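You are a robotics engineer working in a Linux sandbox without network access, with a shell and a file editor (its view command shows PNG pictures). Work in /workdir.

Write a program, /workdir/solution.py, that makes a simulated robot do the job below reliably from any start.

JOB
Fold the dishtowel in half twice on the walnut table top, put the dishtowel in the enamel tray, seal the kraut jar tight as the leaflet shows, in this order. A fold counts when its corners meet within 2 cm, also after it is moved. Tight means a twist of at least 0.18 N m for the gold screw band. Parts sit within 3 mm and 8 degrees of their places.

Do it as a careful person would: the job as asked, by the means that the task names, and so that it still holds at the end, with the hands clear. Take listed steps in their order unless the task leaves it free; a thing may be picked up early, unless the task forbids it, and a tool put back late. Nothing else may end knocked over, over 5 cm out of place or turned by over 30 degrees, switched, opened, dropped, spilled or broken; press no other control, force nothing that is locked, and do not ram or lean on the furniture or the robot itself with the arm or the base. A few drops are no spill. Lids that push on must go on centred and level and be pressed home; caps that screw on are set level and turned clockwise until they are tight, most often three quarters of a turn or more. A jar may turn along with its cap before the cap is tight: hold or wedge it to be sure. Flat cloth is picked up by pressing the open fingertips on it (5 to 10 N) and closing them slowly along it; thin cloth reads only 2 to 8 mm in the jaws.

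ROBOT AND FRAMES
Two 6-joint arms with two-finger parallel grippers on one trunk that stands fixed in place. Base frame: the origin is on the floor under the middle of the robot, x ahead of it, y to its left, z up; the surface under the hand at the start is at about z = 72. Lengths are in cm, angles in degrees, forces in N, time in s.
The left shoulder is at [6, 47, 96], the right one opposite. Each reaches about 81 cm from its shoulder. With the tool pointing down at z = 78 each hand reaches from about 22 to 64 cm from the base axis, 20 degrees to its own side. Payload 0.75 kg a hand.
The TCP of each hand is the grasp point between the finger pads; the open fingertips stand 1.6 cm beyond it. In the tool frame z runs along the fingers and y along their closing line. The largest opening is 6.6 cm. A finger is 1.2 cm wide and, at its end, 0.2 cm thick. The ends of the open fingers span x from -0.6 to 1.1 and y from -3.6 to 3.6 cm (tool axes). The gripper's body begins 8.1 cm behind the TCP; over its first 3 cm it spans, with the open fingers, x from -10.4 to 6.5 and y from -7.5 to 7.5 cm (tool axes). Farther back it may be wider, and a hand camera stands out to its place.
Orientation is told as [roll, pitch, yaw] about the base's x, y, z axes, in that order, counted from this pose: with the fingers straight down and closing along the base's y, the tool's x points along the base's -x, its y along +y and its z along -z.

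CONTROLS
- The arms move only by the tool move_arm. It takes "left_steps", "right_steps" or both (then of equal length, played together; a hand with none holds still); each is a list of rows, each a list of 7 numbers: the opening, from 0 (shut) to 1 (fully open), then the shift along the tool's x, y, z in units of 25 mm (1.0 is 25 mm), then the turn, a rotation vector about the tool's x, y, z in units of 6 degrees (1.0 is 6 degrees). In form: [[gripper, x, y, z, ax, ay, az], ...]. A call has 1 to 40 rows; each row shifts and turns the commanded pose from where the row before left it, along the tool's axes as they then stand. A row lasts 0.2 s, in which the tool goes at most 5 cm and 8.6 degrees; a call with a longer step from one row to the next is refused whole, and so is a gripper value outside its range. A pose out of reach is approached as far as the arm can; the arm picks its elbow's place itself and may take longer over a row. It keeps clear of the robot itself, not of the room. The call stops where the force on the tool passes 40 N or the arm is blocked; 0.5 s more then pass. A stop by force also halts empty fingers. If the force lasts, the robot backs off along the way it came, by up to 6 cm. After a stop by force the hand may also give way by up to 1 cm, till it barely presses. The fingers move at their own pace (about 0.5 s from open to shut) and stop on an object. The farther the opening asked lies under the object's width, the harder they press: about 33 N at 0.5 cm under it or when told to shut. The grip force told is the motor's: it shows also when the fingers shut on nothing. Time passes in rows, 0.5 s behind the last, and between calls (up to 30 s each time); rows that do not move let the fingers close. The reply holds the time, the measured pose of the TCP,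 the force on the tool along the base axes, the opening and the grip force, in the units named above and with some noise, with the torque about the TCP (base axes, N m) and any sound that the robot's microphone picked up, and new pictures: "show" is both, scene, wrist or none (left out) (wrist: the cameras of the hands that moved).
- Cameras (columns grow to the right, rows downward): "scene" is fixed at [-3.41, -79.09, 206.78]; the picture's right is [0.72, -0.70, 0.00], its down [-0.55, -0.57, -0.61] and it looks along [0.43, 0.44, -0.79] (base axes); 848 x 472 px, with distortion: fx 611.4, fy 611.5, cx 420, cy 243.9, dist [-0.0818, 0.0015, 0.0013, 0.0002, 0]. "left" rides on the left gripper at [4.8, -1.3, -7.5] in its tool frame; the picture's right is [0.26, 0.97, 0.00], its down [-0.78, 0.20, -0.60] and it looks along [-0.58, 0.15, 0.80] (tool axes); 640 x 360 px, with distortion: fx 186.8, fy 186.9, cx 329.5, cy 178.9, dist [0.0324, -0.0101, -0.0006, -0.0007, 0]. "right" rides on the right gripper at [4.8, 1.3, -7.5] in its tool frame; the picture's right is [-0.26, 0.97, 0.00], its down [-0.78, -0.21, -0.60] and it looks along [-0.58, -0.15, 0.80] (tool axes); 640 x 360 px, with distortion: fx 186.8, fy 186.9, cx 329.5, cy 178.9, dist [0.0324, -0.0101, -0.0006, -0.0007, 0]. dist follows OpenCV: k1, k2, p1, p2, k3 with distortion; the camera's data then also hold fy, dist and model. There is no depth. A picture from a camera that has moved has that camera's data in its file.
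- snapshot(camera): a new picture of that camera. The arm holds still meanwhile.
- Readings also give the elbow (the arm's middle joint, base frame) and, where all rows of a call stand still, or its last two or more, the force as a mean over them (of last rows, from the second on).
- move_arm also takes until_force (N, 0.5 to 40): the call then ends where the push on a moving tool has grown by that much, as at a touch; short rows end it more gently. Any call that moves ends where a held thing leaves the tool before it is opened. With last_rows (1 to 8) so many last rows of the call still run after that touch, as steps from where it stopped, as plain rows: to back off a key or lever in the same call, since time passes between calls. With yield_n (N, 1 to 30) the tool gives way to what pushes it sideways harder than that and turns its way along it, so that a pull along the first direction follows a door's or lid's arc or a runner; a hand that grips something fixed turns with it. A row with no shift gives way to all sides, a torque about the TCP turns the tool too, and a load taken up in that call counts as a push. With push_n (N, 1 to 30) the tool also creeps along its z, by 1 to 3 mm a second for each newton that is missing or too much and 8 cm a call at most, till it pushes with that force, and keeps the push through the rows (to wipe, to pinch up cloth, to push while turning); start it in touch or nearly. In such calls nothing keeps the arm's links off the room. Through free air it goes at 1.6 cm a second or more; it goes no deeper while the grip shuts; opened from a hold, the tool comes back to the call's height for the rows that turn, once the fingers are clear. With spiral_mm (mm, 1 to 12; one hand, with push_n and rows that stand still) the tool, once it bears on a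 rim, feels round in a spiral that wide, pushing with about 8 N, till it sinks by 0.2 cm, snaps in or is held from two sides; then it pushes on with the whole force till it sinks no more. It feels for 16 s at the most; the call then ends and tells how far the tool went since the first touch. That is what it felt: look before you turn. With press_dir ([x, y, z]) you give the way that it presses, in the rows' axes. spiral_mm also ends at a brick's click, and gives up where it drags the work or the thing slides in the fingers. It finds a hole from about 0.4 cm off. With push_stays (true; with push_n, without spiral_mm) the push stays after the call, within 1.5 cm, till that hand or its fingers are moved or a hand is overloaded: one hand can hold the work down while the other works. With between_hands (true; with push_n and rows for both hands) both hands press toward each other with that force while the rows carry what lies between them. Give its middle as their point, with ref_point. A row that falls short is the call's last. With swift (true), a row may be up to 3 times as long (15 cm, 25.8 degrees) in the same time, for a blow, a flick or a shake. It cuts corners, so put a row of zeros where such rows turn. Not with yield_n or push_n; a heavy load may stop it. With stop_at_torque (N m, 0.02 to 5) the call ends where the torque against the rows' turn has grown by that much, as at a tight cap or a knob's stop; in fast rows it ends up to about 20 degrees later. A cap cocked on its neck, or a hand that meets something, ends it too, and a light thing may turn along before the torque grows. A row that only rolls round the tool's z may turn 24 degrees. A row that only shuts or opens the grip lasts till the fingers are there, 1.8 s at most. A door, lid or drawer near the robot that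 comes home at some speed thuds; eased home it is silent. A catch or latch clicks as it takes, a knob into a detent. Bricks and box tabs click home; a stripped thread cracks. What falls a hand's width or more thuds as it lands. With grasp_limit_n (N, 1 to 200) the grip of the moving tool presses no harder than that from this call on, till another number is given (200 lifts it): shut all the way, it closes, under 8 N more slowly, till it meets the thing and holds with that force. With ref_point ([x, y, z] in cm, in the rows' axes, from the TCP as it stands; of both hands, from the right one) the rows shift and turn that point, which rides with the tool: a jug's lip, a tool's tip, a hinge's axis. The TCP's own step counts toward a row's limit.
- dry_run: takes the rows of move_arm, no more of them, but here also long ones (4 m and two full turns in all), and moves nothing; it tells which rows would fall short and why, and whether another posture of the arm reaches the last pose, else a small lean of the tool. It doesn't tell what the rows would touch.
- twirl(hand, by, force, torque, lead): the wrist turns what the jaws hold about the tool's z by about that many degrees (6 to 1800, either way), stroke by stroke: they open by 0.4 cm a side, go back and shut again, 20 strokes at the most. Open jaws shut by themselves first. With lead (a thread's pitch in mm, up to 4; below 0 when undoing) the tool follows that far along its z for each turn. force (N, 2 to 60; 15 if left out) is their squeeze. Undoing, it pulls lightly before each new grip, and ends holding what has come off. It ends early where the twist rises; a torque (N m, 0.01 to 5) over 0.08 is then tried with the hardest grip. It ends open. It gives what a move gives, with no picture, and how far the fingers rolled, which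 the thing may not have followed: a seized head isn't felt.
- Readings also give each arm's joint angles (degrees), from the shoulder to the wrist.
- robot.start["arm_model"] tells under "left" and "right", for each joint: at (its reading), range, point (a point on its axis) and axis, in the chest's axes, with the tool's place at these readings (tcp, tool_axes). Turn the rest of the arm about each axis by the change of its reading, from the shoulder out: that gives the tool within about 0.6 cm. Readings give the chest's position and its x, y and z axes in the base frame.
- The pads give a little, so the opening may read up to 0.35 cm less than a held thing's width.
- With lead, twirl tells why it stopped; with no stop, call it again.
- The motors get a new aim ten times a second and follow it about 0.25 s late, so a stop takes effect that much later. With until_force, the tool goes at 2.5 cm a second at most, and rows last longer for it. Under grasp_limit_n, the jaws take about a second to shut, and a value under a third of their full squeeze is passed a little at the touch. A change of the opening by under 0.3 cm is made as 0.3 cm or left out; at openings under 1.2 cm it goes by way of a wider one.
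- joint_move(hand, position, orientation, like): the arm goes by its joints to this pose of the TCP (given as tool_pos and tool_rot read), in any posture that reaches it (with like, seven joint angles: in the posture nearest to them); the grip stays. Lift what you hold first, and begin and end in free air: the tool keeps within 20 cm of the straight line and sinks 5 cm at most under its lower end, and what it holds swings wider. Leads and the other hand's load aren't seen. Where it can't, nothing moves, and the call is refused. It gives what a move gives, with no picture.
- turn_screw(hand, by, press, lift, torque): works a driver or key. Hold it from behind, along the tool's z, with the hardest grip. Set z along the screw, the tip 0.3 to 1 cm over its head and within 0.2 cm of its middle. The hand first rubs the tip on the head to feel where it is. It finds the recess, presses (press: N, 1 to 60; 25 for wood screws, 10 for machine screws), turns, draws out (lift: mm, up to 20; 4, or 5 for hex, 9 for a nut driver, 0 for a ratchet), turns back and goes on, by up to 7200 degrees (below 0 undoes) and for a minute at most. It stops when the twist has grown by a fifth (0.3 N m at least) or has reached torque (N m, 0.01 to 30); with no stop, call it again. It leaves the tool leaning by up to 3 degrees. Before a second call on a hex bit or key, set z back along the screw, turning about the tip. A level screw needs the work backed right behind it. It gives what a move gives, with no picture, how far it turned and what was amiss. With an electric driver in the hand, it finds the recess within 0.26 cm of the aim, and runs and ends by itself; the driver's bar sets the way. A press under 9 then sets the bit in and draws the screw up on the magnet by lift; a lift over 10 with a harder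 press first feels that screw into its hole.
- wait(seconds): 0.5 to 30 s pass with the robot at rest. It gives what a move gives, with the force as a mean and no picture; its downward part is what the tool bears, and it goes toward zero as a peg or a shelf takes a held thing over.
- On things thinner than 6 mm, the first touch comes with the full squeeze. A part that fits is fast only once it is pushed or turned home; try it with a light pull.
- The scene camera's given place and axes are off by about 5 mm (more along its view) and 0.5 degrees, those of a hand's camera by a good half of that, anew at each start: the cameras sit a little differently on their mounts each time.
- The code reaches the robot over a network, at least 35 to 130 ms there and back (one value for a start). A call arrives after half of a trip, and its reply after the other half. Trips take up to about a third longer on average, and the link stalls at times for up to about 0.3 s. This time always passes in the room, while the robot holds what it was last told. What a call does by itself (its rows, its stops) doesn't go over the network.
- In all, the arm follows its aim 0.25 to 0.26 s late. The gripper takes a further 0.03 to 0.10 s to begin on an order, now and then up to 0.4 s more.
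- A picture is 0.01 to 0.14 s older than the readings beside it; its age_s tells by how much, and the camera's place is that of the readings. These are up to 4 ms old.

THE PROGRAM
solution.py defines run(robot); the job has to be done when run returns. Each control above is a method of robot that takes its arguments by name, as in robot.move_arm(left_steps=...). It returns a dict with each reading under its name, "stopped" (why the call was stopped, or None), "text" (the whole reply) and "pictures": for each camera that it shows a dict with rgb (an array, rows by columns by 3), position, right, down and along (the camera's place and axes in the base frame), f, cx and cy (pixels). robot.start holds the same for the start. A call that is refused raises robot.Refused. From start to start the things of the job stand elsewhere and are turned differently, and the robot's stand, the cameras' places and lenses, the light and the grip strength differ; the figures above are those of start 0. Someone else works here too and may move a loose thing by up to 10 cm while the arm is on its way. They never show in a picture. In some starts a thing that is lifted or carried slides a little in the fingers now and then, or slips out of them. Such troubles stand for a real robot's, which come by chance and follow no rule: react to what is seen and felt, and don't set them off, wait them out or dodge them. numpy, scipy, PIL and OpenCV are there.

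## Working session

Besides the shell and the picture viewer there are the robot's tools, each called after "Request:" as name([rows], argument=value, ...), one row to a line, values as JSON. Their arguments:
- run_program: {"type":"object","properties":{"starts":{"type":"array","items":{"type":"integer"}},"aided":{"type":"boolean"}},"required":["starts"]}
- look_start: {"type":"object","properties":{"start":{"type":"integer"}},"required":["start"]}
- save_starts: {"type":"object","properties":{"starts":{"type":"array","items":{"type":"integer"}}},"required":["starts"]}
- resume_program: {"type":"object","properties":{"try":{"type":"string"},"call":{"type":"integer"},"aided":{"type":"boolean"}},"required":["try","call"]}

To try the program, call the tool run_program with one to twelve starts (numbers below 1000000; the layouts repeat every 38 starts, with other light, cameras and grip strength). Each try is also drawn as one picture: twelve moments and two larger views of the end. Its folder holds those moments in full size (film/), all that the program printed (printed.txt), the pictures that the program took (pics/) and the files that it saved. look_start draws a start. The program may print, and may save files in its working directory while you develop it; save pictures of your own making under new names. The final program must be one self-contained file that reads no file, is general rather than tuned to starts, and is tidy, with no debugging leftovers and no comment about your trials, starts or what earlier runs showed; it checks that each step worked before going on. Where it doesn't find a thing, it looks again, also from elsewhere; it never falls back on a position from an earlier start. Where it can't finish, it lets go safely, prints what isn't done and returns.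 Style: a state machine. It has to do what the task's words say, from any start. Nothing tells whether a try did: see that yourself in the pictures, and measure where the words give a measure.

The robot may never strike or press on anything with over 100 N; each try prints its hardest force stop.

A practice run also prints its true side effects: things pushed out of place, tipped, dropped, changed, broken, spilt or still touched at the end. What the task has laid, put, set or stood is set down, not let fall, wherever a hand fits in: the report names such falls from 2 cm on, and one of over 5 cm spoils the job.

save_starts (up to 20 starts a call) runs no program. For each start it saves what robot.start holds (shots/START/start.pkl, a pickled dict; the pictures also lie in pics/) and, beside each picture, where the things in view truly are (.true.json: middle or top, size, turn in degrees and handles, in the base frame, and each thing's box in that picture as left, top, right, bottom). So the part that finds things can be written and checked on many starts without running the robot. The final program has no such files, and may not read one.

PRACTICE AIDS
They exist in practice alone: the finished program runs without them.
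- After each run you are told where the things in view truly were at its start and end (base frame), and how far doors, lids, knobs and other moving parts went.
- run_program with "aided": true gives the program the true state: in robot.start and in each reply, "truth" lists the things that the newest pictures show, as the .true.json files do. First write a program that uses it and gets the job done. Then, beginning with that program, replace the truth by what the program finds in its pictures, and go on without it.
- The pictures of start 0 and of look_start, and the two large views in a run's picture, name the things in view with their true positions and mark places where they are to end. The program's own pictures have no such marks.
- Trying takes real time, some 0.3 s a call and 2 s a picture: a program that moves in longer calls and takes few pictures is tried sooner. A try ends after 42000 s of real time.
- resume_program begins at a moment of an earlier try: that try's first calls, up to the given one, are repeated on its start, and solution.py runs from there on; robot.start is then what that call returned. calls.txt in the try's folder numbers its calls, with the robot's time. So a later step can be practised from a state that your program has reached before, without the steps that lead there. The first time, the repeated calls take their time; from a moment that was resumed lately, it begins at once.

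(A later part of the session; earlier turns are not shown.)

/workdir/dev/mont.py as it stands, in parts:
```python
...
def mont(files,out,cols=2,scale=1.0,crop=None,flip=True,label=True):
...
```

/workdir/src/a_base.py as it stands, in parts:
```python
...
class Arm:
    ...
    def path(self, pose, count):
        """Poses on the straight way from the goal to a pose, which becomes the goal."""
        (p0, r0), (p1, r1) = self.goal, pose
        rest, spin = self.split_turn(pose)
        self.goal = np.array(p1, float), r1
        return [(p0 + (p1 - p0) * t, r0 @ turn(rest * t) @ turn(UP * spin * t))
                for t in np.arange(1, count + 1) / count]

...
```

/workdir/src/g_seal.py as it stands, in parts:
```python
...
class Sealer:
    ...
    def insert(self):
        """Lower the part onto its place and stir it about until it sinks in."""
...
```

```bash
cd /workdir; cat src/e_scene.py src/f_hand.py
```

```text
# ---------------------------------------------------------------- the scene

HAND_BOXES = (      # rail, camera stand, camera and wrist, by opposite corners in the tool's frame
    ((-3, -8, -11.5), (3, 8, -7.7)), ((-10.9, -2.6, -13), (-3, 2.6, -8)),
    ((3, -3.2, -10.5), (6.7, 3.2, -6.4)), ((-3.5, -3.5, -23), (3.5, 3.5, -17)))
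PARTS_AREA = (18, 0), (82, 66)
SURE = 0.45     # merit from which a body counts as seen


@functools.cache
def hand_points(opening):
    """Points on the hand in the tool's frame, and the gap that each has to keep."""
    body = []
    for low, high in HAND_BOXES:
        ticks = [np.linspace(a, b, int((b - a) / 2) + 2) for a, b in zip(low, high)]
        points = np.stack(np.meshgrid(*ticks), -1).reshape(-1, 3)
        body.append(points[np.any((points == low) | (points == high), 1)])
    finger = np.vstack([np.linspace(a, b, 4, endpoint=False) for a, b in zip(FINGER_SECTIONS, FINGER_SECTIONS[1:])])
    finger = np.concatenate([finger, (finger + np.roll(finger, 1, 1)) / 2]).reshape(-1, 3) + Y * opening / 2
    points = np.vstack([finger, finger * [1, -1, 1]] + body)
    return points, np.interp(points[:, 2], [-6, FINGER], [0.8, 0.15])


class Box:
    def __init__(self, middle, size, axes=np.eye(3)):
        self.middle, self.half, self.axes = np.array(middle, float), np.array(size) / 2, axes

    def size(self):
        return norm(self.half)

    def distance(self, points):
        return box_distance(np.abs((points - self.middle) @ self.axes) - self.half)


def find_rectangle(views, material, size, z, area):
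    """Middle, axes and contrast of the patch of a material that is most like a rectangle of this size."""
    points = grid(*area, 0.5, z)
    likeness = from_above(views, points, material)[0]
    span = np.ceil(np.hypot(*size) / 2) + 3
    offsets, found = grid((-span, -span), (span + 0.1, span + 0.1), 0.5, 0), []
    for heading in range(-90, 90, 2):
        beyond = (np.abs(offsets @ turn(UP * heading))[..., :2] - np.divide(size, 2)).max(-1)
        weights = np.clip(-2 * beyond, -1, 1) * np.exp(-np.abs(beyond) / 3) * (beyond < 3)
        weights /= np.where(weights > 0, weights.clip(0).sum(), (-weights).clip(0).sum())
        contrast = cv2.filter2D(likeness, -1, weights, borderType=cv2.BORDER_CONSTANT)
        found.append((points.reshape(-1, 3)[contrast.argmax()], turn(UP * heading), contrast.max()))
    return max(found, key=lambda rectangle: rectangle[2])


def find_leaflet(features):
    """Boxes round the leaning leaflet and its foot, from the features that lie in its plane."""
    points = features[np.all((features > (52, -50, TABLE + 2)) & (features < (98, 50, TABLE + 27)), 1)]
    if len(points) < 12:
        raise Trouble("the leaflet is not to be seen")
    a, b, c = points[np.random.default_rng(0).integers(len(points), size=(3, 400))]
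    normals = unit(np.cross(b - a, c - a))
    near = np.abs(normals @ points.T - np.sum(normals * a, 1)[:, None]) < 0.5
    points = points[near[np.argmax(near.sum(1) * (np.abs(normals[:, 0]) > 0.7))]]
    normal = np.linalg.svd(points - points.mean(0))[2][2]
    axes = turn(UP * bearing(normal * np.sign(normal[0])))
    sheet = axes @ turn(Y * 30)
    edges = np.percentile(points @ sheet[:, 1], (1, 99))
    middle = sheet @ [np.median(points @ sheet[:, 0]), edges.mean(), 0]
    middle += sheet[:, 2] * (TABLE + 13.5 - middle[2]) / sheet[2, 2]
    width = 44 + abs(edges[1] - edges[0] - 40)
    return {"leaflet": Box(middle, (1.5, width, 32), sheet),
            "leaflet foot": Box(at_height(middle + 2 * axes[:, 0], TABLE), (21, width, 2), axes)}


class Scene:
    """Where the things are."""

    def __init__(self):
        self.bodies = {}
        self.boxes = {"trunk": Box((0, 0, 41), (35, 200, 83))}

    def others(self):
        return list(self.bodies.values())

    def gaps(self, points, without=()):
        """How far each point is from the nearest thing."""
        middle, gaps = points.mean(0), np.full(len(points), 12.0)
        span = norm(points - middle).max() + 4
        for name, thing in (self.bodies | self.boxes).items():
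            if name not in without and norm(thing.middle - middle) < span + thing.size():
                gaps = np.minimum(gaps, thing.distance(points))
        return gaps

    def room(self, pose, opening, without=(), load=None):
        """The room that a hand and its load have to spare at a pose."""
        points, needs = hand_points(round(opening, 1))
        points = points @ pose[1].T + pose[0]
        if (over_table := np.min(points[:, 2] - TABLE - needs + needs.min())) < 0:
            return over_table
        room = np.min(self.gaps(points, without) - needs)
        return min(room, self.gaps(load.carried(pose).hull(), without).min()) if load else room

    def search(self, name, views, area=PARTS_AREA, least=SURE - 0.15):
        """Look for a body in an area of the table and note it if it is there. Returns whether it is."""
        others = [body for body in self.others() if body.name != name]
        fits = [identify(name, spot, views, others) for spot in likely_spots(name, views, *area, 3)]
        for fit in fits:
            fit.merit -= 0.3 * any(body.distance(fit.middle) < 0 and body.merit > fit.merit for body in others)
        best = max(fits, key=lambda fit: fit.merit, default=None)
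        if best and best.merit > least:
            self.bodies[name] = best
            return True
        return False

    def add_board(self, views):
        middle, axes, contrast = find_rectangle(views, "board", (19, 8), TABLE + 1, PARTS_AREA)
        if contrast < 0.15:
            raise Trouble("the parts board is not to be seen")
        gasket = self.bodies.get("gasket")
        along = axes[:, 0] * (np.sign((gasket.foot - middle) @ axes[:, 0]) if gasket else 1)
        for name, shift, size in (("board", 0, (19.4, 8.4, 2)), ("peg", 6, (4.2, 4.2, 5.2)),
                                  ("bung holder", -0.7, (2.2, 2.2, 4)), ("chamber holder", -6.3, (2.8, 2.8, 6))):
            self.boxes[name] = Box(at_height(middle + shift * along, TABLE), size, axes)

    def add_tray(self, views):
        middle, axes, contrast = find_rectangle(views, "lid", (27, 22), TABLE + 2.5, ((20, -72), (84, -8)))
        if contrast < 0.08:
            raise Trouble("the tray is not to be seen")
        self.boxes["tray"] = Box(at_height(middle, TABLE), (27, 22, 5), axes)

    def mind_hand(self, pose):
        """Count the hand that holds still among the things."""
        for k, (low, high) in enumerate(HAND_BOXES + (((-2, -5.5, -8), (2, 5.5, FINGER)),)):
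            self.boxes[f"hand {k}"] = Box(pose[0] + pose[1] @ np.add(low, high) / 2, np.subtract(high, low) + 1, pose[1])


# ---------------------------------------------------------------- handling the round things

GRIPS = {       # radius, the stretch of the body's height that the fingertips may take, and the force
    "jar": (2.55, 10.2, 11.2, 200), "weight": (0.475, 0.95, 2.0, 20), "gasket": (2.55, 0.13, 0.4, 14),
    "lid": (1.19, 1.1, 2.0, 20), "band": (2.88, 0.5, 1.5, 200), "bung": (1.1, 1.15, 1.6, 12),
    "chamber": (1.6, 2.0, 3.6, 16), "bell": (0.95, 2.2, 2.7, 10), "cap": (1.9, 0.4, 1.2, 14),
}
OVERVIEW = ((33, 18), (31, 36), (35, 53), (52, 53), (66, 47), (49, 35), (64, 28), (50, 16))


def grip_opening(name):
    return min(2 * GRIPS[name][0] + 1.4, JAWS)


def nominal_load(name, slant):
    """A body in the frame of a tool that grips it at this angle to its axis."""
    _, low, high, _ = GRIPS[name]
    axis = UP @ tool_axes(0, slant)
    height = (low + high) / 2 + ((high - low) / 2 - 0.62 * abs(axis[0])) * axis[2]
    beyond = (UP - axis * axis[2]) * 0.55 / max(abs(axis[0]), 0.5)
    return Body(name, FINGER * UP - beyond - axis * height, axis)


def bringing(load, target, axes):
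    """The tool pose, turned as little as can be from these axes, that has its load at a target."""
    axes = swing(axes @ load.axis, target.axis) @ axes
    return target.foot - axes @ load.foot, axes


class Handler:
    """Moves the hands among the things, and the round things with the left hand."""

    def __init__(self, rig, scene):
        self.rig, self.scene, self.arm = rig, scene, rig.left
        self.load = None        # the body in the left hand, in the tool's frame

    def load_of(self, arm):
        return self.load if arm is self.arm else None

    def plan_for(self, arm):
        self.scene.mind_hand(next(other for other in self.rig.arms if other is not arm).goal)

    def hopping(self, way, margins, openings, load):
        """The poses of a way, raised where they would have less room than the margins."""
        lifts, steps = np.zeros(len(way)), np.arange(len(way))
        for k in steps:
            while lifts[k] < 20:
                lack = margins[k] - min(self.scene.room(raised(way[k], lifts[k]), width, load=load) for width in openings)
                if lack <= 0:
                    break
                lifts[k] += max(lack, 0.5)
        lifts = np.max(lifts - 2.0 * np.maximum(np.abs(steps - steps[:, None]) - 1, 0), 1)
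        return [raised(step, lift) for step, lift in zip(way, lifts)]

    def travel(self, arm, pose, opening=None, look=False):
        """Take a hand to a pose, over whatever is in the way."""
        self.plan_for(arm)
        start, opening = arm.goal, arm.opening if opening is None else opening
        load = self.load_of(arm)
        count = int(max(norm(pose[0] - start[0]) / 2.7, arm.turn_to(pose) / 6.4)) + 1
        way, arm.goal = [start] + arm.path(pose, count), start
        margins = [min(1.5, *(norm(p[:2] - end[:2]) / 2 + norm(turn_of(axes.T @ r)) / 12 - 0.3 for end, axes in (start, pose)))
                   for p, r in way]
        way = self.hopping(way, margins, [arm.width] if load else [arm.width, opening], load)
        for position, axes in way[1:-1]:
            position -= unit(at_height(position - arm.shoulder, 0)) * max(0, 3 - arm.stretch(position, axes))
        way = way[int(way[0][0][2] == start[0][2]):] + [pose] * int(way[-1][0][2] > pose[0][2] + 0.01)
        plans = {arm: [(*step, opening) for step in way]}
        return self.rig.move_and_look(plans, speed=20)[0] if look else self.rig.move(plans, speed=20, still=1)

    def viewpoint(self, arm, spot, distance, steep, heading):
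        """A pose that sees a spot, as near as can be to this angle from the vertical and this heading."""
        self.plan_for(arm)
        sight = unit((1.8, 0, FINGER) - arm.mount[0])
        options = itertools.product(range(-180, 180, 15), range(-45, 46, 15), (0, 4, 8))
        for spin, lean, more in sorted(options, key=lambda o: abs(o[0]) / 4 + abs(o[1]) + 4 * o[2]):
            axes = tool_axes(heading + spin, steep + lean - angle(sight, UP))
            pose = spot - axes @ (arm.mount[0] + sight * (distance + more)), axes
            if arm.stretch(*pose) > 4 and self.scene.room(pose, JAWS, load=self.load_of(arm)) > 1.5 and arm.reaches(*pose):
                return pose
        raise Trouble("there is no way to look at " + str(spot.round()))

    def look_at(self, arm, *sight):
        return self.travel(arm, self.viewpoint(arm, *sight), None if self.load_of(arm) else JAWS, look=True)

    def overview(self):
        return [self.look_at(self.arm, np.array([x, y, TABLE]), 27, 5, 100 if x > 45 else 60) for x, y in OVERVIEW]

    def inspect(self, name):
        """Look at a body from close by, and search for it if it is not where it was."""
        last = self.scene.bodies.get(name)
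        for distance, span in ((16, 2), (25, 14)) * bool(last):
            heading = bearing(last.middle - self.arm.shoulder)
            views = [self.look_at(self.arm, last.middle, distance, 22, heading + spin) for spin in (60, -15)]
            if self.scene.search(name, views, (last.middle - span - 6, last.middle + span + 6), SURE):
                return self.scene.bodies[name]
        self.scene.bodies.pop(name, None)
        if self.scene.search(name, self.overview()):
            raise Trouble(f"the {name} is somewhere else")
        raise Trouble(f"the {name} is not to be found")

    def strain(self, load, pose):
        """By how much the arm is too straight: there its friction reads as a force that stops it."""
        return max(0, (11 if load.name == "jar" else 5.5) - self.arm.stretch(*pose))

    def best_pose(self, load, target, heading, without=()):
        """A roomy and reachable tool pose that has a load at a target, near a heading; or None."""
        self.plan_for(self.arm)
        frame = turn(UP * bearing(target.axis)) @ turn(Y * target.lean)
        opening, options = grip_opening(load.name), []
        for spin in range(0, 360, 12):
            pose = bringing(load, target, frame @ tool_axes(spin) @ swing(load.axis, -UP))
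            if angle(pose[1][:, 2], -UP) < 62 and abs(pose[1][2, 1]) < 0.3 and self.arm.stretch(*pose) > 2.5:
                room = min(self.scene.room(raised(pose, lift), opening, (load.name, *without)) for lift in (0, 4))
                cost = abs(wrap(bearing(np.cross(pose[1][:, 1], UP)) - heading)) / 90 - 3 * min(room, 0.6)
                cost += self.strain(load, pose) / 4
                options += [(cost, pose)] * bool(room > 0)
        return next((pose for _, pose in sorted(options, key=lambda option: option[0])
                     if self.arm.reaches(*pose) and self.arm.reaches(*raised(pose, 4))), None)

    def grasps(self, body, limit=180, without=("peg",)):
        """Ways to pick a body up, as pairs of the load that it makes and the tool's pose; the best first."""
        found = []
        for slant in sorted({*range(-180, 181, 10), -15, -5, 5, 15}):
            if abs(slant) <= limit and abs(abs(slant) - body.lean) <= 50:
                load = nominal_load(body.name, slant)
                if pose := self.best_pose(load, body, bearing(body.middle - self.arm.shoulder) + 30, without):
                    found.append((abs(slant) + 7 * self.strain(load, pose), load, pose))
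        return [grasp[1:] for grasp in sorted(found, key=lambda grasp: grasp[0])]

    def pick(self, load, pose):
        """Pick a body up and hold it just clear of where it was."""
        rig, arm, name = self.rig, self.arm, load.name
        body, (radius, _, _, force) = self.scene.bodies[name], GRIPS[name]
        hover = body.hull()[:, 2].max() + 1.2 - (pose[0] + FINGER * pose[1][:, 2])[2]
        view = self.travel(arm, raised(pose, hover), grip_opening(name), look=True)
        others, slack = self.scene.others(), (1, 1, 0.08) + ((1, 1, 5) if 12 < body.lean < 168 else (0.1, 0.1, 0.1))
        body = body.aligned([view], others, 0.8).fitted([view], others, slack)
        log('low look', describe(body)) #DEV
        if body.merit < SURE - 0.3 * (name == "jar"):
            raise Trouble(f"the {name} is no longer there")
        pose = bringing(load, body, pose[1])
        rig.move({arm: [raised(pose, hover - 0.6)]}, speed=6, still=1)
        rig.settle([arm], 0.15, 2)
        rig.move({arm: [pose]}, speed=5, still=1)
        rig.settle([arm], 0.08, 3)
        load = body.seen_from(arm.pose)
        log('at grasp', round(arm.error(), 2), load.foot, arm.force) #DEV
        rig.grip([arm], 0, 0, grasp_limit_n=force)
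        log('gripped', arm.width) #DEV
        if not radius < arm.width < 2 * radius + 0.3:
            self.release(name)
            raise Trouble(f"the {name} is not in the fingers")
        self.load = load.moved(-Y * load.middle[1])
        del self.scene.bodies[name]

    def held(self):
        return self.load.carried(self.arm.pose)

    def measure_load(self, views, base=()):
        """Fit the load to the views; it may have slid in the fingers."""
        name, frame, others = self.load.name, self.arm.pose[1], self.scene.others()
        fit = self.held().fitted(views, others, (0.1, 0.1, 0.1, 0.5, 1.5, 0.5), (3, 2, 2, 1.5, 1.5), frame)
        if fit.merit < 0.75:
            guesses = [self.held().moved(0, turn(frame[:, 1] * lean)).aligned(views, others, 1.0, frame[:, [0, 2, 1]])
                       for lean in (0, -8, 8, -18, 18)]
            slid = max(guesses, key=lambda guess: guess.merit).fitted(views, others, (0.5, 0.1, 0.5, 1, 8, 1), frame=frame)
            fit = slid if slid.merit > fit.merit + 0.06 else fit
        self.load = fit.seen_from(self.arm.pose)
        log('load', self.load.foot, self.load.axis, 'merit', round(fit.merit, 2), 'w', self.arm.width, describe(fit)) #DEV
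        if self.arm.width < GRIPS[name][0]:
            raise Trouble(f"the {name} has slipped out")

    def release(self, name, gap=1.2):
        """Open the fingers and draw the hand up."""
        opening = min(max(self.arm.width, 2 * GRIPS[name][0]) + gap, JAWS)
        if self.load:
            self.scene.bodies[name], self.load = self.held(), None
        self.rig.grip([self.arm], opening, opening)
        self.rig.move({self.arm: [raised(self.arm.pose, 1.0)]}, speed=4, free=False)
        self.rig.move({self.arm: [raised(self.arm.goal, 3.5)]}, speed=8, still=1)

    def free_spots(self, name, avoid):
        """Places on the table within easy reach and away from a point, the best first."""
        spots = grid((self.scene.near_edge + 4, 12), (58, 56), 2.0, TABLE + 0.5).reshape(-1, 3)
        gaps = self.scene.gaps(spots, (name,))
        reach, last = norm((spots - self.arm.shoulder)[:, :2]), self.scene.bodies[name].middle
        cost = 0.05 * norm(spots - last) + np.maximum(7 - gaps, 0) + 0.3 * np.maximum(np.abs(reach - 42) - 7, 0)
        cost += 0.6 * np.maximum(16 - norm(spots - avoid), 0)
        return spots[np.argsort(cost)[:9:3]]

    def relay(self, body, leans, avoid):
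        """Put a body down at a handier place, with the first of these leans that can be had."""
        grasps, spots = self.grasps(body), self.free_spots(body.name, avoid)
        for lean, (load, pose), spot, spin in itertools.product(leans, grasps, spots, (0, 180, 90, -90)):
            heading = bearing(spot - self.arm.shoulder)
            target = Body(body.name, spot, turn(np.cross(UP, toward(heading + spin)) * lean) @ UP).resting(TABLE)
            if (lean or not spin) and abs(angle(load.axis, -UP) - lean) < 50 and (down := self.best_pose(load, target, heading)):
                self.pick(load, pose)
                return self.put_down(target, down[1])
        raise Trouble(f"there is no way to move the {body.name}")

    def lift(self):
        self.measure_load(self.rig.move_and_look({self.arm: [raised(self.arm.goal, 1.8)]}, speed=5))

    def put_down(self, target, axes):
        self.lift()
        self.measure_load([self.travel(self.arm, raised(bringing(self.load, target, axes), 1.5), look=True)])
        pose = bringing(self.load, target, axes)
        self.rig.move({self.arm: [raised(pose, 0.3)]}, speed=5, still=1)
        self.rig.settle([self.arm], 0.1, 2)
        self.rig.move({self.arm: [(*raised(pose, -0.1), None, -UP)]}, speed=3, free=False, still=1)
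        self.release(target.name)

    def jar_route(self):
        """Points along a way among the things to a place where both hands can work at the jar."""
        jar = self.scene.bodies["jar"]
        points = grid((self.scene.near_edge + 6, -8), (78, 50), 1.0, TABLE + 1.2)
        index, points = np.arange(points[..., 0].size).reshape(points.shape[:2]), points.reshape(-1, 3)
        gaps = self.scene.gaps(points, ("jar",)) - jar.radius
        reach = norm((points - self.arm.shoulder)[:, :2])
        toll = np.interp(gaps, (0.3, 0.7, 2), (40, 6, 1)) + np.interp(reach, (58, 70, 74), (0, 2, 200))
        a, b = np.hstack([[index[:-1, 1:-1].ravel(), np.roll(index, (-i, -j), (0, 1))[:-1, 1:-1].ravel()]
                          for i, j in ((0, 1), (1, 0), (1, 1), (1, -1))])
        graph = sparse.csr_matrix(((toll[a] + toll[b]) / 2 * norm(points[a] - points[b]), (a, b)), (len(points),) * 2)
        way, previous = sparse.csgraph.dijkstra(graph, False, norm(points - jar.foot).argmin(), True)
        cost = (0.03 * way + np.maximum(reach - 49, 0) ** 2 / 4 + np.maximum(8 - gaps, 0) ** 2 / 3 + 0.3 * np.maximum(points[:, 0] - 46, 0)
                + 0.5 * np.maximum(norm((points - self.rig.right.shoulder)[:, :2]) - 72, 0))
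        route = [cost.argmin()]
        while previous[route[0]] >= 0:
            route.insert(0, previous[route[0]])
        return ndimage.uniform_filter1d(np.vstack([jar.foot, points[route]]), 3, 0, mode="nearest")

    def move_jar(self):
        rig, arm, jar = self.rig, self.arm, self.inspect("jar")
        route = self.jar_route()
        for name in PARTS:
            if name in self.scene.bodies and norm((self.scene.bodies[name].middle - route[-1])[:2]) < 11 and name != "gasket":
                self.relay(self.inspect(name), (0, 90), route[-1])
        route = self.jar_route()
        log('route', route[0], route[-1], len(route)) #DEV
        for load, pose in self.grasps(jar, 50):
            way = [bringing(load, Body("jar", at_height(point, jar.foot[2])), pose[1]) for point in route[::-2][::-1]]
            if all(arm.reaches(*raised(step, 4)) and self.scene.room(step, JAWS, ("jar",)) > 0.5 for step in way):
                break
        else:
            raise Trouble("there is no way to move the jar")
        self.pick(load, pose)
        down = at_height(way[-1][0], arm.goal[0][2]), arm.goal[1]
        way = [(at_height(position, down[0][2] + 0.7), down[1]) for position, _ in [arm.goal] + way]
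        way = [(*step, None, 6 * UP) for step in self.hopping(way, [0.4] * len(way), [arm.width], self.load)]
        log('jar lifts', max(w[0][2] for w in way) - down[0][2]) #DEV
        rig.move({arm: way[:1]}, speed=3, free=False, still=1)
        log('jar up', arm.pose[0] - arm.goal[0]) #DEV
        rig.move({arm: way[1:]}, speed=9, free=False, still=1)
        log('jar there', arm.pose[0] - arm.goal[0], arm.width, arm.force) #DEV
        rig.move({arm: [(*down, None, -UP)]}, speed=2, free=False, still=2)
        self.release("jar")
```

```bash
cd /workdir; cat src/g_seal.py
```

```text
# ---------------------------------------------------------------- sealing the jar

SEATS = {       # what a part goes on, the height over that one's foot where it enters, how far it is led in, where it ends
    "weight": ("jar", 11.5, 2.3, 9.2), "gasket": ("jar", 11.5, 0, 11.2), "lid": ("jar", 11.5, 0, 11.15),
    "band": ("lid", 0.9, 1.0, -0.75), "bung": ("lid", 2.0, 1.0, 1.0), "chamber": ("bung", 1.9, 1.5, 0.35),
    "bell": ("chamber", 5.1, 2.1, 2.3), "cap": ("chamber", 5.1, 0.6, 4.3),
}
TIGHT = 0.24        # N m, with a margin over what the leaflet asks for


class Sealer:
    """Fits the parts to the jar with the left hand, while the right hand's camera watches from the side."""

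    def __init__(self, handler):
        self.handler, self.rig, self.scene, self.arm = handler, handler.rig, handler.scene, handler.arm
        self.stack = ["jar"]                # the jar and what is fitted to it
        self.side_shift = np.zeros(3)       # by how much the two arms disagree at the jar
        self.turned, self.idle_twist = 0, None

    @property
    def part(self):
        return PARTS[len(self.stack) - 1]

    def landmarks(self):
        return [self.scene.bodies[name] for name in self.stack if name not in ("weight", "bell")]

    def occluders(self):
        return self.scene.others() + ([self.handler.held()] if self.handler.load else [])

    def shift_stack(self, shift):
        for name in {*self.stack, *PARTS[len(self.stack) - 1:][:1]} & set(self.scene.bodies):
            if name in self.stack or self.scene.bodies[name].foot[2] > TABLE + 8:
                self.scene.bodies[name] = self.scene.bodies[name].moved(shift)

    def target(self, height):
        return Body(self.part, self.scene.bodies[SEATS[self.part][0]].at(height))

    def height(self):
        return self.handler.held().foot[2] - self.target(0).foot[2]

    def holding(self, height):
        return bringing(self.handler.load, self.target(height), self.arm.goal[1])

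    def upright(self, point, spin):
        """The pose of a vertical tool with its fingertips at a point."""
        return point + UP * FINGER, tool_axes(bearing(point - self.arm.shoulder) + spin)

    def take_post(self, distance):
        right, spot = self.rig.right, self.scene.bodies["jar"].at(13)
        pose = self.handler.viewpoint(right, spot, distance, 76, bearing(spot - right.shoulder) + 25)
        if norm(pose[0] - right.goal[0]) > 2:
            self.handler.travel(right, pose, JAWS)

    def look_down(self):
        """Two views from opposite sides, in which the camera's own errors cancel."""
        jar, load = self.scene.bodies["jar"], self.handler.load
        top = max(body.at(body.height)[2] for body in self.scene.others() if norm((body.foot - jar.foot)[:2]) < 3)
        pose = self.upright(at_height(jar.foot, top + 3.4 + (load.foot[2] - FINGER if load else 0)), 60)
        views = [self.handler.travel(self.arm, pose, None if load else JAWS, look=True)]
        self.rig.roll(self.arm, 180)
        views.append(self.rig.look(self.arm))
        self.rig.roll(self.arm, -180)
        for view in views * bool(load):
            view.mask(load.carried(view.tool).hull())
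        return views

    def locate(self):
        """Find out exactly where the jar and what is on it stand. Returns the views."""
        for _ in range(3):
            before, views = self.scene.bodies["jar"], self.look_down()
            for span in (3.2, 0.6, 0.15):
                shift, merit = best_shift(self.landmarks(), views, self.scene.others(), span)
                self.shift_stack(shift)
            jar = self.scene.bodies["jar"]
            log('locate', jar.foot - before.foot, round(merit, 2), describe(jar)) #DEV
            if merit < 0.3:
                try:
                    before = self.handler.inspect("jar")
                finally:
                    found, self.scene.bodies["jar"] = self.scene.bodies.get("jar", jar), jar
                    self.shift_stack(at_height(found.foot - jar.foot, 0))
            elif norm(jar.foot - before.foot) < 1.0:
                for body in self.landmarks()[-2:]:
                    lean = 3 if body.name == "chamber" else 0.1
                    self.scene.bodies[body.name] = body.fitted(views, self.scene.others(), (0.2, 0.2, 0.03, lean, lean, 0.1), (2, 2, 1.5))
                return views
        raise Trouble("the jar does not keep its place")

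    def side_view(self):
        """The right hand's view, made to agree with the left hand on where the jar is."""
        self.take_post(25)
        side = self.rig.look(self.rig.right)
        side.eye = side.eye + self.side_shift
        side.mask_finger(self.arm.pose, self.arm.width, np.sign((side.eye - self.arm.pose[0]) @ self.arm.pose[1][:, 1]))
        for span in (0.6, 0.12):
            shift, merit = best_shift(self.landmarks(), [side], self.occluders(), span, side.axes)
            side.eye, self.side_shift = side.eye - shift, self.side_shift - shift
        log('side', self.side_shift, round(merit, 2)) #DEV
        return side

    def fetch(self):
        handler, name = self.handler, self.part
        self.take_post(36)
        for _ in range(3):
            body = self.scene.bodies.get(name)
            on_jar = body and body.foot[2] > TABLE + 8
            body = body if on_jar else handler.inspect(name)
            log('inspected', describe(body)) #DEV
            limit = {"weight": 0, "band": 0, "gasket": 40, "chamber": 60}.get(name, 60 if body.lean > 30 else 20)
            heading = bearing(self.target(0).foot - self.arm.shoulder) + (155 if name == "band" else 40)
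            for load, pose in handler.grasps(body, limit, self.stack if on_jar else ("peg",) * (name == "gasket")):
                if over := handler.best_pose(load, self.target(SEATS[name][1]), heading, self.stack):
                    handler.pick(load, pose)
                    handler.lift()
                    return handler.travel(self.arm, bringing(handler.load, self.target(SEATS[name][1] + 1.6), over[1]))
            handler.relay(body, (0, 90) if body.lean < 120 else (90, 100), self.scene.bodies["jar"].foot)
        raise Trouble(f"the {name} cannot be taken as it lies")

    def line_up(self, afresh):
        """Hold the part just over its place, having made sure that the jar is still there."""
        rig, arm, handler, entry = self.rig, self.arm, self.handler, SEATS[self.part][1]
        axes = arm.goal[1]
        for _ in range(2):
            if afresh:
                self.locate()
                handler.travel(arm, bringing(handler.load, self.target(entry + 1.6), axes))
            self.take_post(25)
            above = rig.move_and_look({arm: [self.holding(entry + 0.8)]}, speed=4)[0]
            shift, merit = best_shift(self.landmarks(), [above], self.occluders(), 1.2)
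            before, side = self.side_shift, self.side_view()
            log('still there', shift, round(merit, 2), self.side_shift - before) #DEV
            keep(self, [above, side], self.scene.bodies[SEATS[self.part][0]]) #DEV
            if afresh or (norm(shift) < 0.45 and merit > 0.15 and norm(self.side_shift - before) < 0.3):
                break
            afresh = True
        handler.measure_load([above, side])
        rig.move({arm: [self.holding(entry + 0.25)]}, speed=3, still=1)
        rig.settle([arm], 0.05, 4)

    def insert(self):
        """Lower the part onto its place and stir it about until it sinks in."""
        rig, arm, handler = self.rig, self.arm, self.handler
        _, entry, depth, _ = SEATS[self.part]
        st = lambda tag: log(tag, handler.held().foot - self.target(entry).foot, arm.force, true_offset(self.part)) #DEV
        st('over') #DEV
        pose = self.holding(entry - min(depth, 0.25))
        rig.move({arm: [pose, (*pose, None, -UP * 1.5 * bool(depth))]}, speed=2, free=False, still=2)
        st('down') #DEV
        if not depth:
            return
        for k, radius in enumerate(np.linspace(0.25, 0.7, 7)):
            if self.height() < entry - 0.2:
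                break
            foot = handler.held().foot
            rig.play({arm: arm.stirring_rows(foot, 0.7 * at_height(self.target(0).foot - foot, 0), radius, 137 * k)})
            st(f'stir {radius:.2f}') #DEV
        if self.height() < entry - 0.2:
            pose = at_height(arm.pose[0], self.holding(entry - depth)[0][2]), arm.goal[1]
            rig.move({arm: [pose, (*pose, None, -UP * (1.5 if self.part in ("weight", "bell") else 4))]}, speed=2, free=False, still=2)
            st('sunk') #DEV
        if self.height() > entry - max(0.3, depth - 0.45):
            raise Trouble(f"the {self.part} does not go in")

    def let_go(self):
        """Release the part, which is then taken to lie in its place."""
        off = at_height(self.handler.held().foot - self.target(0).foot, 0)
        self.rig.move({self.arm: [(self.arm.pose[0], self.arm.goal[1])]}, speed=2, free=False, still=1)
        self.handler.release(self.part, 0.6 if self.part == "weight" else 1.2)
        if self.part == "band":
            self.shift_stack(off)
        self.scene.bodies[self.part] = self.target(SEATS[self.part][3])
        log('let go', true_offset(self.part)) #DEV

    def twist(self, degrees, pace, push):
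        """Turn the band while pressing the jar to the table. Returns the twist beyond that of running free."""
        rig, arm = self.rig, self.arm
        rig.move({arm: [(arm.pose[0] - 0.2 * UP, arm.goal[1], None, -UP * push)]}, speed=2, free=False, still=1, may_stop=True)
        before, height = arm.q[5], arm.pose[0][2]
        rig.roll(arm, degrees, pace, stop_at_torque=TIGHT + 0.1)
        self.turned += abs(arm.q[5] - before)
        if self.idle_twist is None:
            self.idle_twist = np.clip(arm.torque[2], 0.05, 0.2)
        log('twist', degrees, push, round(arm.q[5]), round(arm.pose[0][2] - height, 2), round(self.height(), 2), arm.torque, arm.force, TAP.T['gold screw band']['yaw'], TAP.T['kraut jar']['yaw'], true_offset('band')) #DEV
        if self.height() < -1.55 or arm.width < 5:
            raise Trouble("the fingers have slid on the band")
        return TIGHT if rig.stopped and "torque" in rig.stopped else arm.torque[2] - self.idle_twist

    def screw(self):
        """One stroke of screwing the band on. Returns whether it is tight."""
        rig, arm, handler = self.rig, self.arm, self.handler
        if not handler.load:
            band = self.scene.bodies["band"]
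            self.scene.bodies["band"] = band = band.moved(UP * max(0.6 - self.turned / 850, 0))
            rig.roll(arm, min(arm.q[5] - 155, -1))
            handler.pick(nominal_load("band", 0), self.upright(band.at(0.5), 155))
            self.shift_stack(at_height(handler.held().foot - self.target(0).foot, 0))
        tight = False
        while arm.q[5] > -140 and not tight:
            if self.twist(min(arm.q[5] + 160, 60 if self.turned > 300 else 110), 15, 6) > 0.09 or self.turned > 620:
                for push in (12, 15, 18):
                    if tight := arm.q[5] > -150 and self.twist(15, 4, push) >= TIGHT:
                        break
        self.let_go()
        return tight and self.turned > 240

    def centre(self):
        """Squeeze the part together with the neck, which is just as wide, so that it drops into place."""
        rig, arm, jar = self.rig, self.arm, self.scene.bodies["jar"]
        rig.move({arm: [(*self.upright(jar.at(14.5), 60), JAWS)]}, still=1)
        for spin in (60, 0, -60):
            rig.move({arm: [self.upright(jar.at(10.4), spin)]}, speed=10, still=1)
            rig.grip([arm], 0, 0, grasp_limit_n=14)
            rig.grip([arm], JAWS)
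        rig.move({arm: [raised(arm.goal, 4)]}, speed=10)
        log('centred', true_offset(self.part)) #DEV

    def press_home(self, body, most):
        """Push a part in with the fingertips on its top. Returns whether it was heard to snap."""
        rig, arm = self.rig, self.arm
        pose, heard = self.upright(body.at(body.height), 60), False
        rig.move({arm: [(*raised(pose, 3), 1.0 * (body.name != "chamber")), raised(pose, 1.2)]}, speed=8, still=1)
        rig.settle([arm], 0.08, 3)
        for push in range(2, most + 1, 4):
            reply = rig.move({arm: [(*pose, None, -UP * push)]}, speed=3, free=False, still=2, may_stop=True)
            log('push', push, arm.pose[0] - pose[0], arm.force, true_offset(self.part)) #DEV
            if (heard := "heard" in reply) or rig.stopped or arm.force[2] > 34:
                break
        rig.move({arm: [(arm.pose[0], pose[1]), raised(pose, 3)]}, speed=6, free=False)
        return heard

    def examine(self):
        """The part as it is seen to lie on the jar, and how far that is from its place."""
        views = self.locate() + [self.side_view()]
        keep(self, views[1:], self.scene.bodies[SEATS[self.part][0]]) #DEV
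        others, place = self.scene.others(), self.target(SEATS[self.part][3])
        body = place.aligned(views[:2], others, 1.0).aligned(views, others, 0.6, np.eye(3)[:, [2, 0, 1]])
        body = body.fitted(views, others, (0.2, 0.2, 0.2, 3, 3, 3))
        log('examined', body.middle - place.middle, describe(body), true_offset(self.part)) #DEV
        return body, body.middle - place.middle

    def finish(self):
        """Check that the part is in its place, and help it there if it is not."""
        name, home = self.part, self.part != "cap"
        for _ in range(3):
            body, off = self.examine()
            if name != "weight" and body.merit < 0.25:
                del self.scene.bodies[name]
                raise Trouble(f"the {name} is not on the jar")
            placed = name == "weight" or (norm(off[:2]) < (0.4 if name == "bell" else 0.25) and abs(off[2]) < 0.35 and body.lean < 7)
            if placed and home:
                if name != "weight":
                    self.scene.bodies[name] = body if name == "chamber" else Body(name, at_height(body.foot, body.foot[2] - off[2]))
                return self.stack.append(name)
            self.scene.bodies[name] = body
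            if name in ("gasket", "lid"):
                self.centre()
            elif name in ("bung", "chamber", "cap") and norm(off[:2]) < 0.5 and body.lean < 15:
                home = self.press_home(body, 26 if name == "cap" else 6) or home or self.arm.force[2] > 30
            else:
                break
        raise Trouble(f"the {name} does not sit right")
```

```bash
cd /workdir; cat dev/m1.py dev/mont.py; ls runs/027_start3/pics | tr '\n' ' '; cat runs/027_start3/log.txt | cut -c1-200 | head -40
```

```text
import sys,glob; sys.path.insert(0,'/workdir/dev')
from mont import *
d=sys.argv[1]; out=sys.argv[2]; cols=int(sys.argv[3]); sc=float(sys.argv[4])
fs=[f'/workdir/runs/{d}/pics/{n}.png' for n in sys.argv[5:]]
mont(fs,f'/workdir/v/{out}.png',cols,sc)
import cv2,numpy as np,sys,glob
def mont(files,out,cols=2,scale=1.0,crop=None,flip=True,label=True):
    ims=[]
    for f in files:
        i=cv2.imread(f) if isinstance(f,str) else f
        if flip and not (isinstance(f,str) and 'scene' in f): i=i[::-1,::-1]
        if crop: i=i[crop[1]:crop[3],crop[0]:crop[2]]
        i=cv2.resize(np.ascontiguousarray(i),None,fx=scale,fy=scale,interpolation=cv2.INTER_CUBIC if scale>1 else cv2.INTER_AREA)
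        if label and isinstance(f,str): cv2.putText(i,f.split('/')[-1][:-4],(3,14),0,.5,(0,255,255),1)
        ims.append(i)
    H=max(i.shape[0] for i in ims);W=max(i.shape[1] for i in ims)
    ims=[cv2.copyMakeBorder(i,0,H-i.shape[0],0,W-i.shape[1],0) for i in ims]
    while len(ims)%cols: ims.append(np.zeros_like(ims[0]))
    cv2.imwrite(out,np.vstack([np.hstack(ims[i:i+cols]) for i in range(0,len(ims),cols)]))
000_left.json 000_left.png 000_right.json 000_right.png 000_scene.json 000_scene.png 001_scene.json 001_scene.png 011_left.json 011_left.png 011_right.json 011_right.png 011_scene.json 011_scene.png 012_scene.json 012_scene.png 025_scene.json 025_scene.png 028_left.json 028_left.png 028_right.json 028_right.png 028_scene.json 028_scene.png 029_scene.json 029_scene.png 034_left.json 034_left.png 034_right.json 034_right.png 034_scene.json 034_scene.png 035_scene.json 035_scene.png 039_scene.json 039_scene.png 040_scene.json 040_scene.png 044_scene.json 044_scene.png 045_scene.json 045_scene.png 047_right.json 047_right.png 047_scene.json 047_scene.png 051_right.json 051_right.png 054_scene.json 054_scene.png 058_right.json 058_right.png 058_scene.json 058_scene.png 059_right.json 059_right.png [1 t0] (2.3, 28, [(37, 2, 25, 0), (37, 2, 25, 1), (25, 2, 25, 0), (37, 0, 25, 0)], 'C', 2.2) 24.5
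[9 t24] high l[50.2, 12.0, 88.2] w0.21 r[50.1, -18.4, 88.8] w0.19 | [[50.8, 17.2, 73.7], [51.2, -22.0, 74.3], [52.3, -23.8, 74.9], [53.8, 15.4, 74.3]] 89.1
[10 t28] laid l[31.0, 12.4, 74.5] w0.21 r[30.8, -18.3, 74.6] w0.19 | [[43.9, 17.6, 72.1], [43.5, -22.1, 72.9], [43.8, -22.3, 74.8], [44.0, 16.3, 72.3]] 74.9
[12 t32] end1 l[31.0, 12.4, 82.2] w6.59 r[31.0, -18.4, 82.7] w6.59 | [[43.9, 17.7, 72.1], [43.4, -22.1, 72.9], [43.7, -22.3, 74.8], [44.0, 16.4, 72.3]] 74.8
[12 t32] [ 1.3  1.9 39.8 38.8 40.1 38.5]
[19 t52] O width 0.22 [[25.2, 12.7, 72.2], [27.1, -18.7, 73.7], [41.3, -21.5, 72.3], [39.2, 17.3, 72.1]]
[20 t58] lifted HANG c0(w-1.3,d-2.9,z-21.9) c3(w-0.3,d-4.0,z-19.9) c1(w-1.4,d+1.3,z-21.4) c2(w+5.1,d+0.5,z-20.2) max 7.4
[23 t63] cycle 0 (37, 2, 25, 0) HANG c0(w-2.5,d-3.7,z-21.4) c3(w-1.8,d-5.0,z-19.3) c1(w-1.3,d+1.3,z-21.5) c2(w+5.0,d+0.7,z-20.3) max 9.0
[24 t70] laid REL c0(+5.6,+0.3) c3(+3.1,+0.7) c1(+3.7,-4.2) c2(-3.7,+4.2) max 11.3 z [0.1, 0.2, 0.1, 1.6] top 76.1
[28 t79] cycle 1 (37, 2, 25, 1) HANG c0(w-3.0,d-4.1,z-22.1) c3(w-1.6,d-4.5,z-20.1) c1(w-2.5,d+2.5,z-20.9) c2(w+4.5,d-1.9,z-21.3) max 8.3
[29 t85] laid REL c0(+5.5,+1.2) c3(+2.5,+2.0) c1(+0.4,-4.5) c2(-0.4,+4.5) max 9.0 z [0.1, 0.3, 0.1, 0.1] top 76.4
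[32 t92] cycle 2 (25, 2, 25, 0) HANG c0(w-1.8,d-4.5,z-22.5) c3(w+1.6,d-4.6,z-20.2) c1(w-1.0,d+2.4,z-19.8) c2(w+5.9,d-2.9,z-20.4) max 8.7
[33 t98] laid REL c0(+6.5,+1.5) c3(+2.6,+3.1) c1(+0.4,-4.4) c2(-0.4,+4.4) max 8.8 z [0.1, 0.2, 0.1, 0.1] top 76.1
[36 t106] cycle 3 (37, 0, 25, 0) HANG c0(w-2.6,d-3.9,z-21.6) c3(w-1.4,d-4.7,z-19.5) c1(w-0.1,d+2.6,z-19.0) c2(w+6.1,d-1.0,z-20.7) max 9.2
[37 t112] laid REL c0(+7.0,-0.7) c3(+4.2,-0.1) c1(-0.4,-4.4) c2(+0.4,+4.4) max 8.8 z [0.1, 0.6, 0.1, 0.2] top 76.3
[39 t115] released REL c0(+7.0,-0.6) c3(+4.3,-0.0) c1(-0.3,-4.4) c2(+0.3,+4.4) max 8.8 z [0.1, 0.2, 0.1, 0.1] top 76.1
[39 t115] [[31.1, -16.7, 73.7], [44.2, -15.4, 73.0], [45.6, 2.7, 72.1], [31.1, 1.7, 72.1]]
[44 t126] C width 0.3
[44 t126] taken REL c0(+7.9,-1.4) c3(+4.7,-0.8) c1(+0.3,-4.4) c2(-0.3,+4.4) max 10.0 z [0.1, 0.3, 0.1, 0.3] top 76.5
[45 t132] C HANG c0(w-2.1,d-2.1,z-21.6) c3(w+1.9,d-4.9,z-18.0) c1(w+2.5,d+0.7,z-17.0) c2(w+6.6,d-3.7,z-17.3) max 9.8
[46 t137] C laid REL c0(+9.6,-1.9) c3(+3.6,+1.1) c1(+0.7,-3.3) c2(-0.7,+3.3) max 11.5 z [0.2, 0.1, 0.1, 0.3] top 76.9
[48 t150] C released REL c0(+9.7,-1.9) c3(+3.8,+1.3) c1(+0.7,-3.4) c2(-0.7,+3.4) max 11.6 z [0.2, 0.1, 0.1, 0.1] top 76.4
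```

```bash
cd /workdir; python - <<'E'
import sys; sys.path.insert(0,'dev')
from mont import *
d='runs/027_start3/pics/'
fs=[d+n+'.png' for n in ('011_scene','012_scene','028_scene','054_scene')]
ims=[cv2.imread(f)[60:400,250:700] for f in fs]
a=[cv2.imread(d+n+'.png')[::-1,::-1] for n in ('028_left','059_right')]
mont(ims,'v/a.png',2,1.4,flip=False); mont(a,'v/b.png',2,1,flip=False)
A=cv2.imread('v/a.png');B=cv2.imread('v/b.png'); B=B[:,:A.shape[1]]
cv2.imwrite('v/a.png',np.vstack([A,B]))
E
```

```text
(no output)
```

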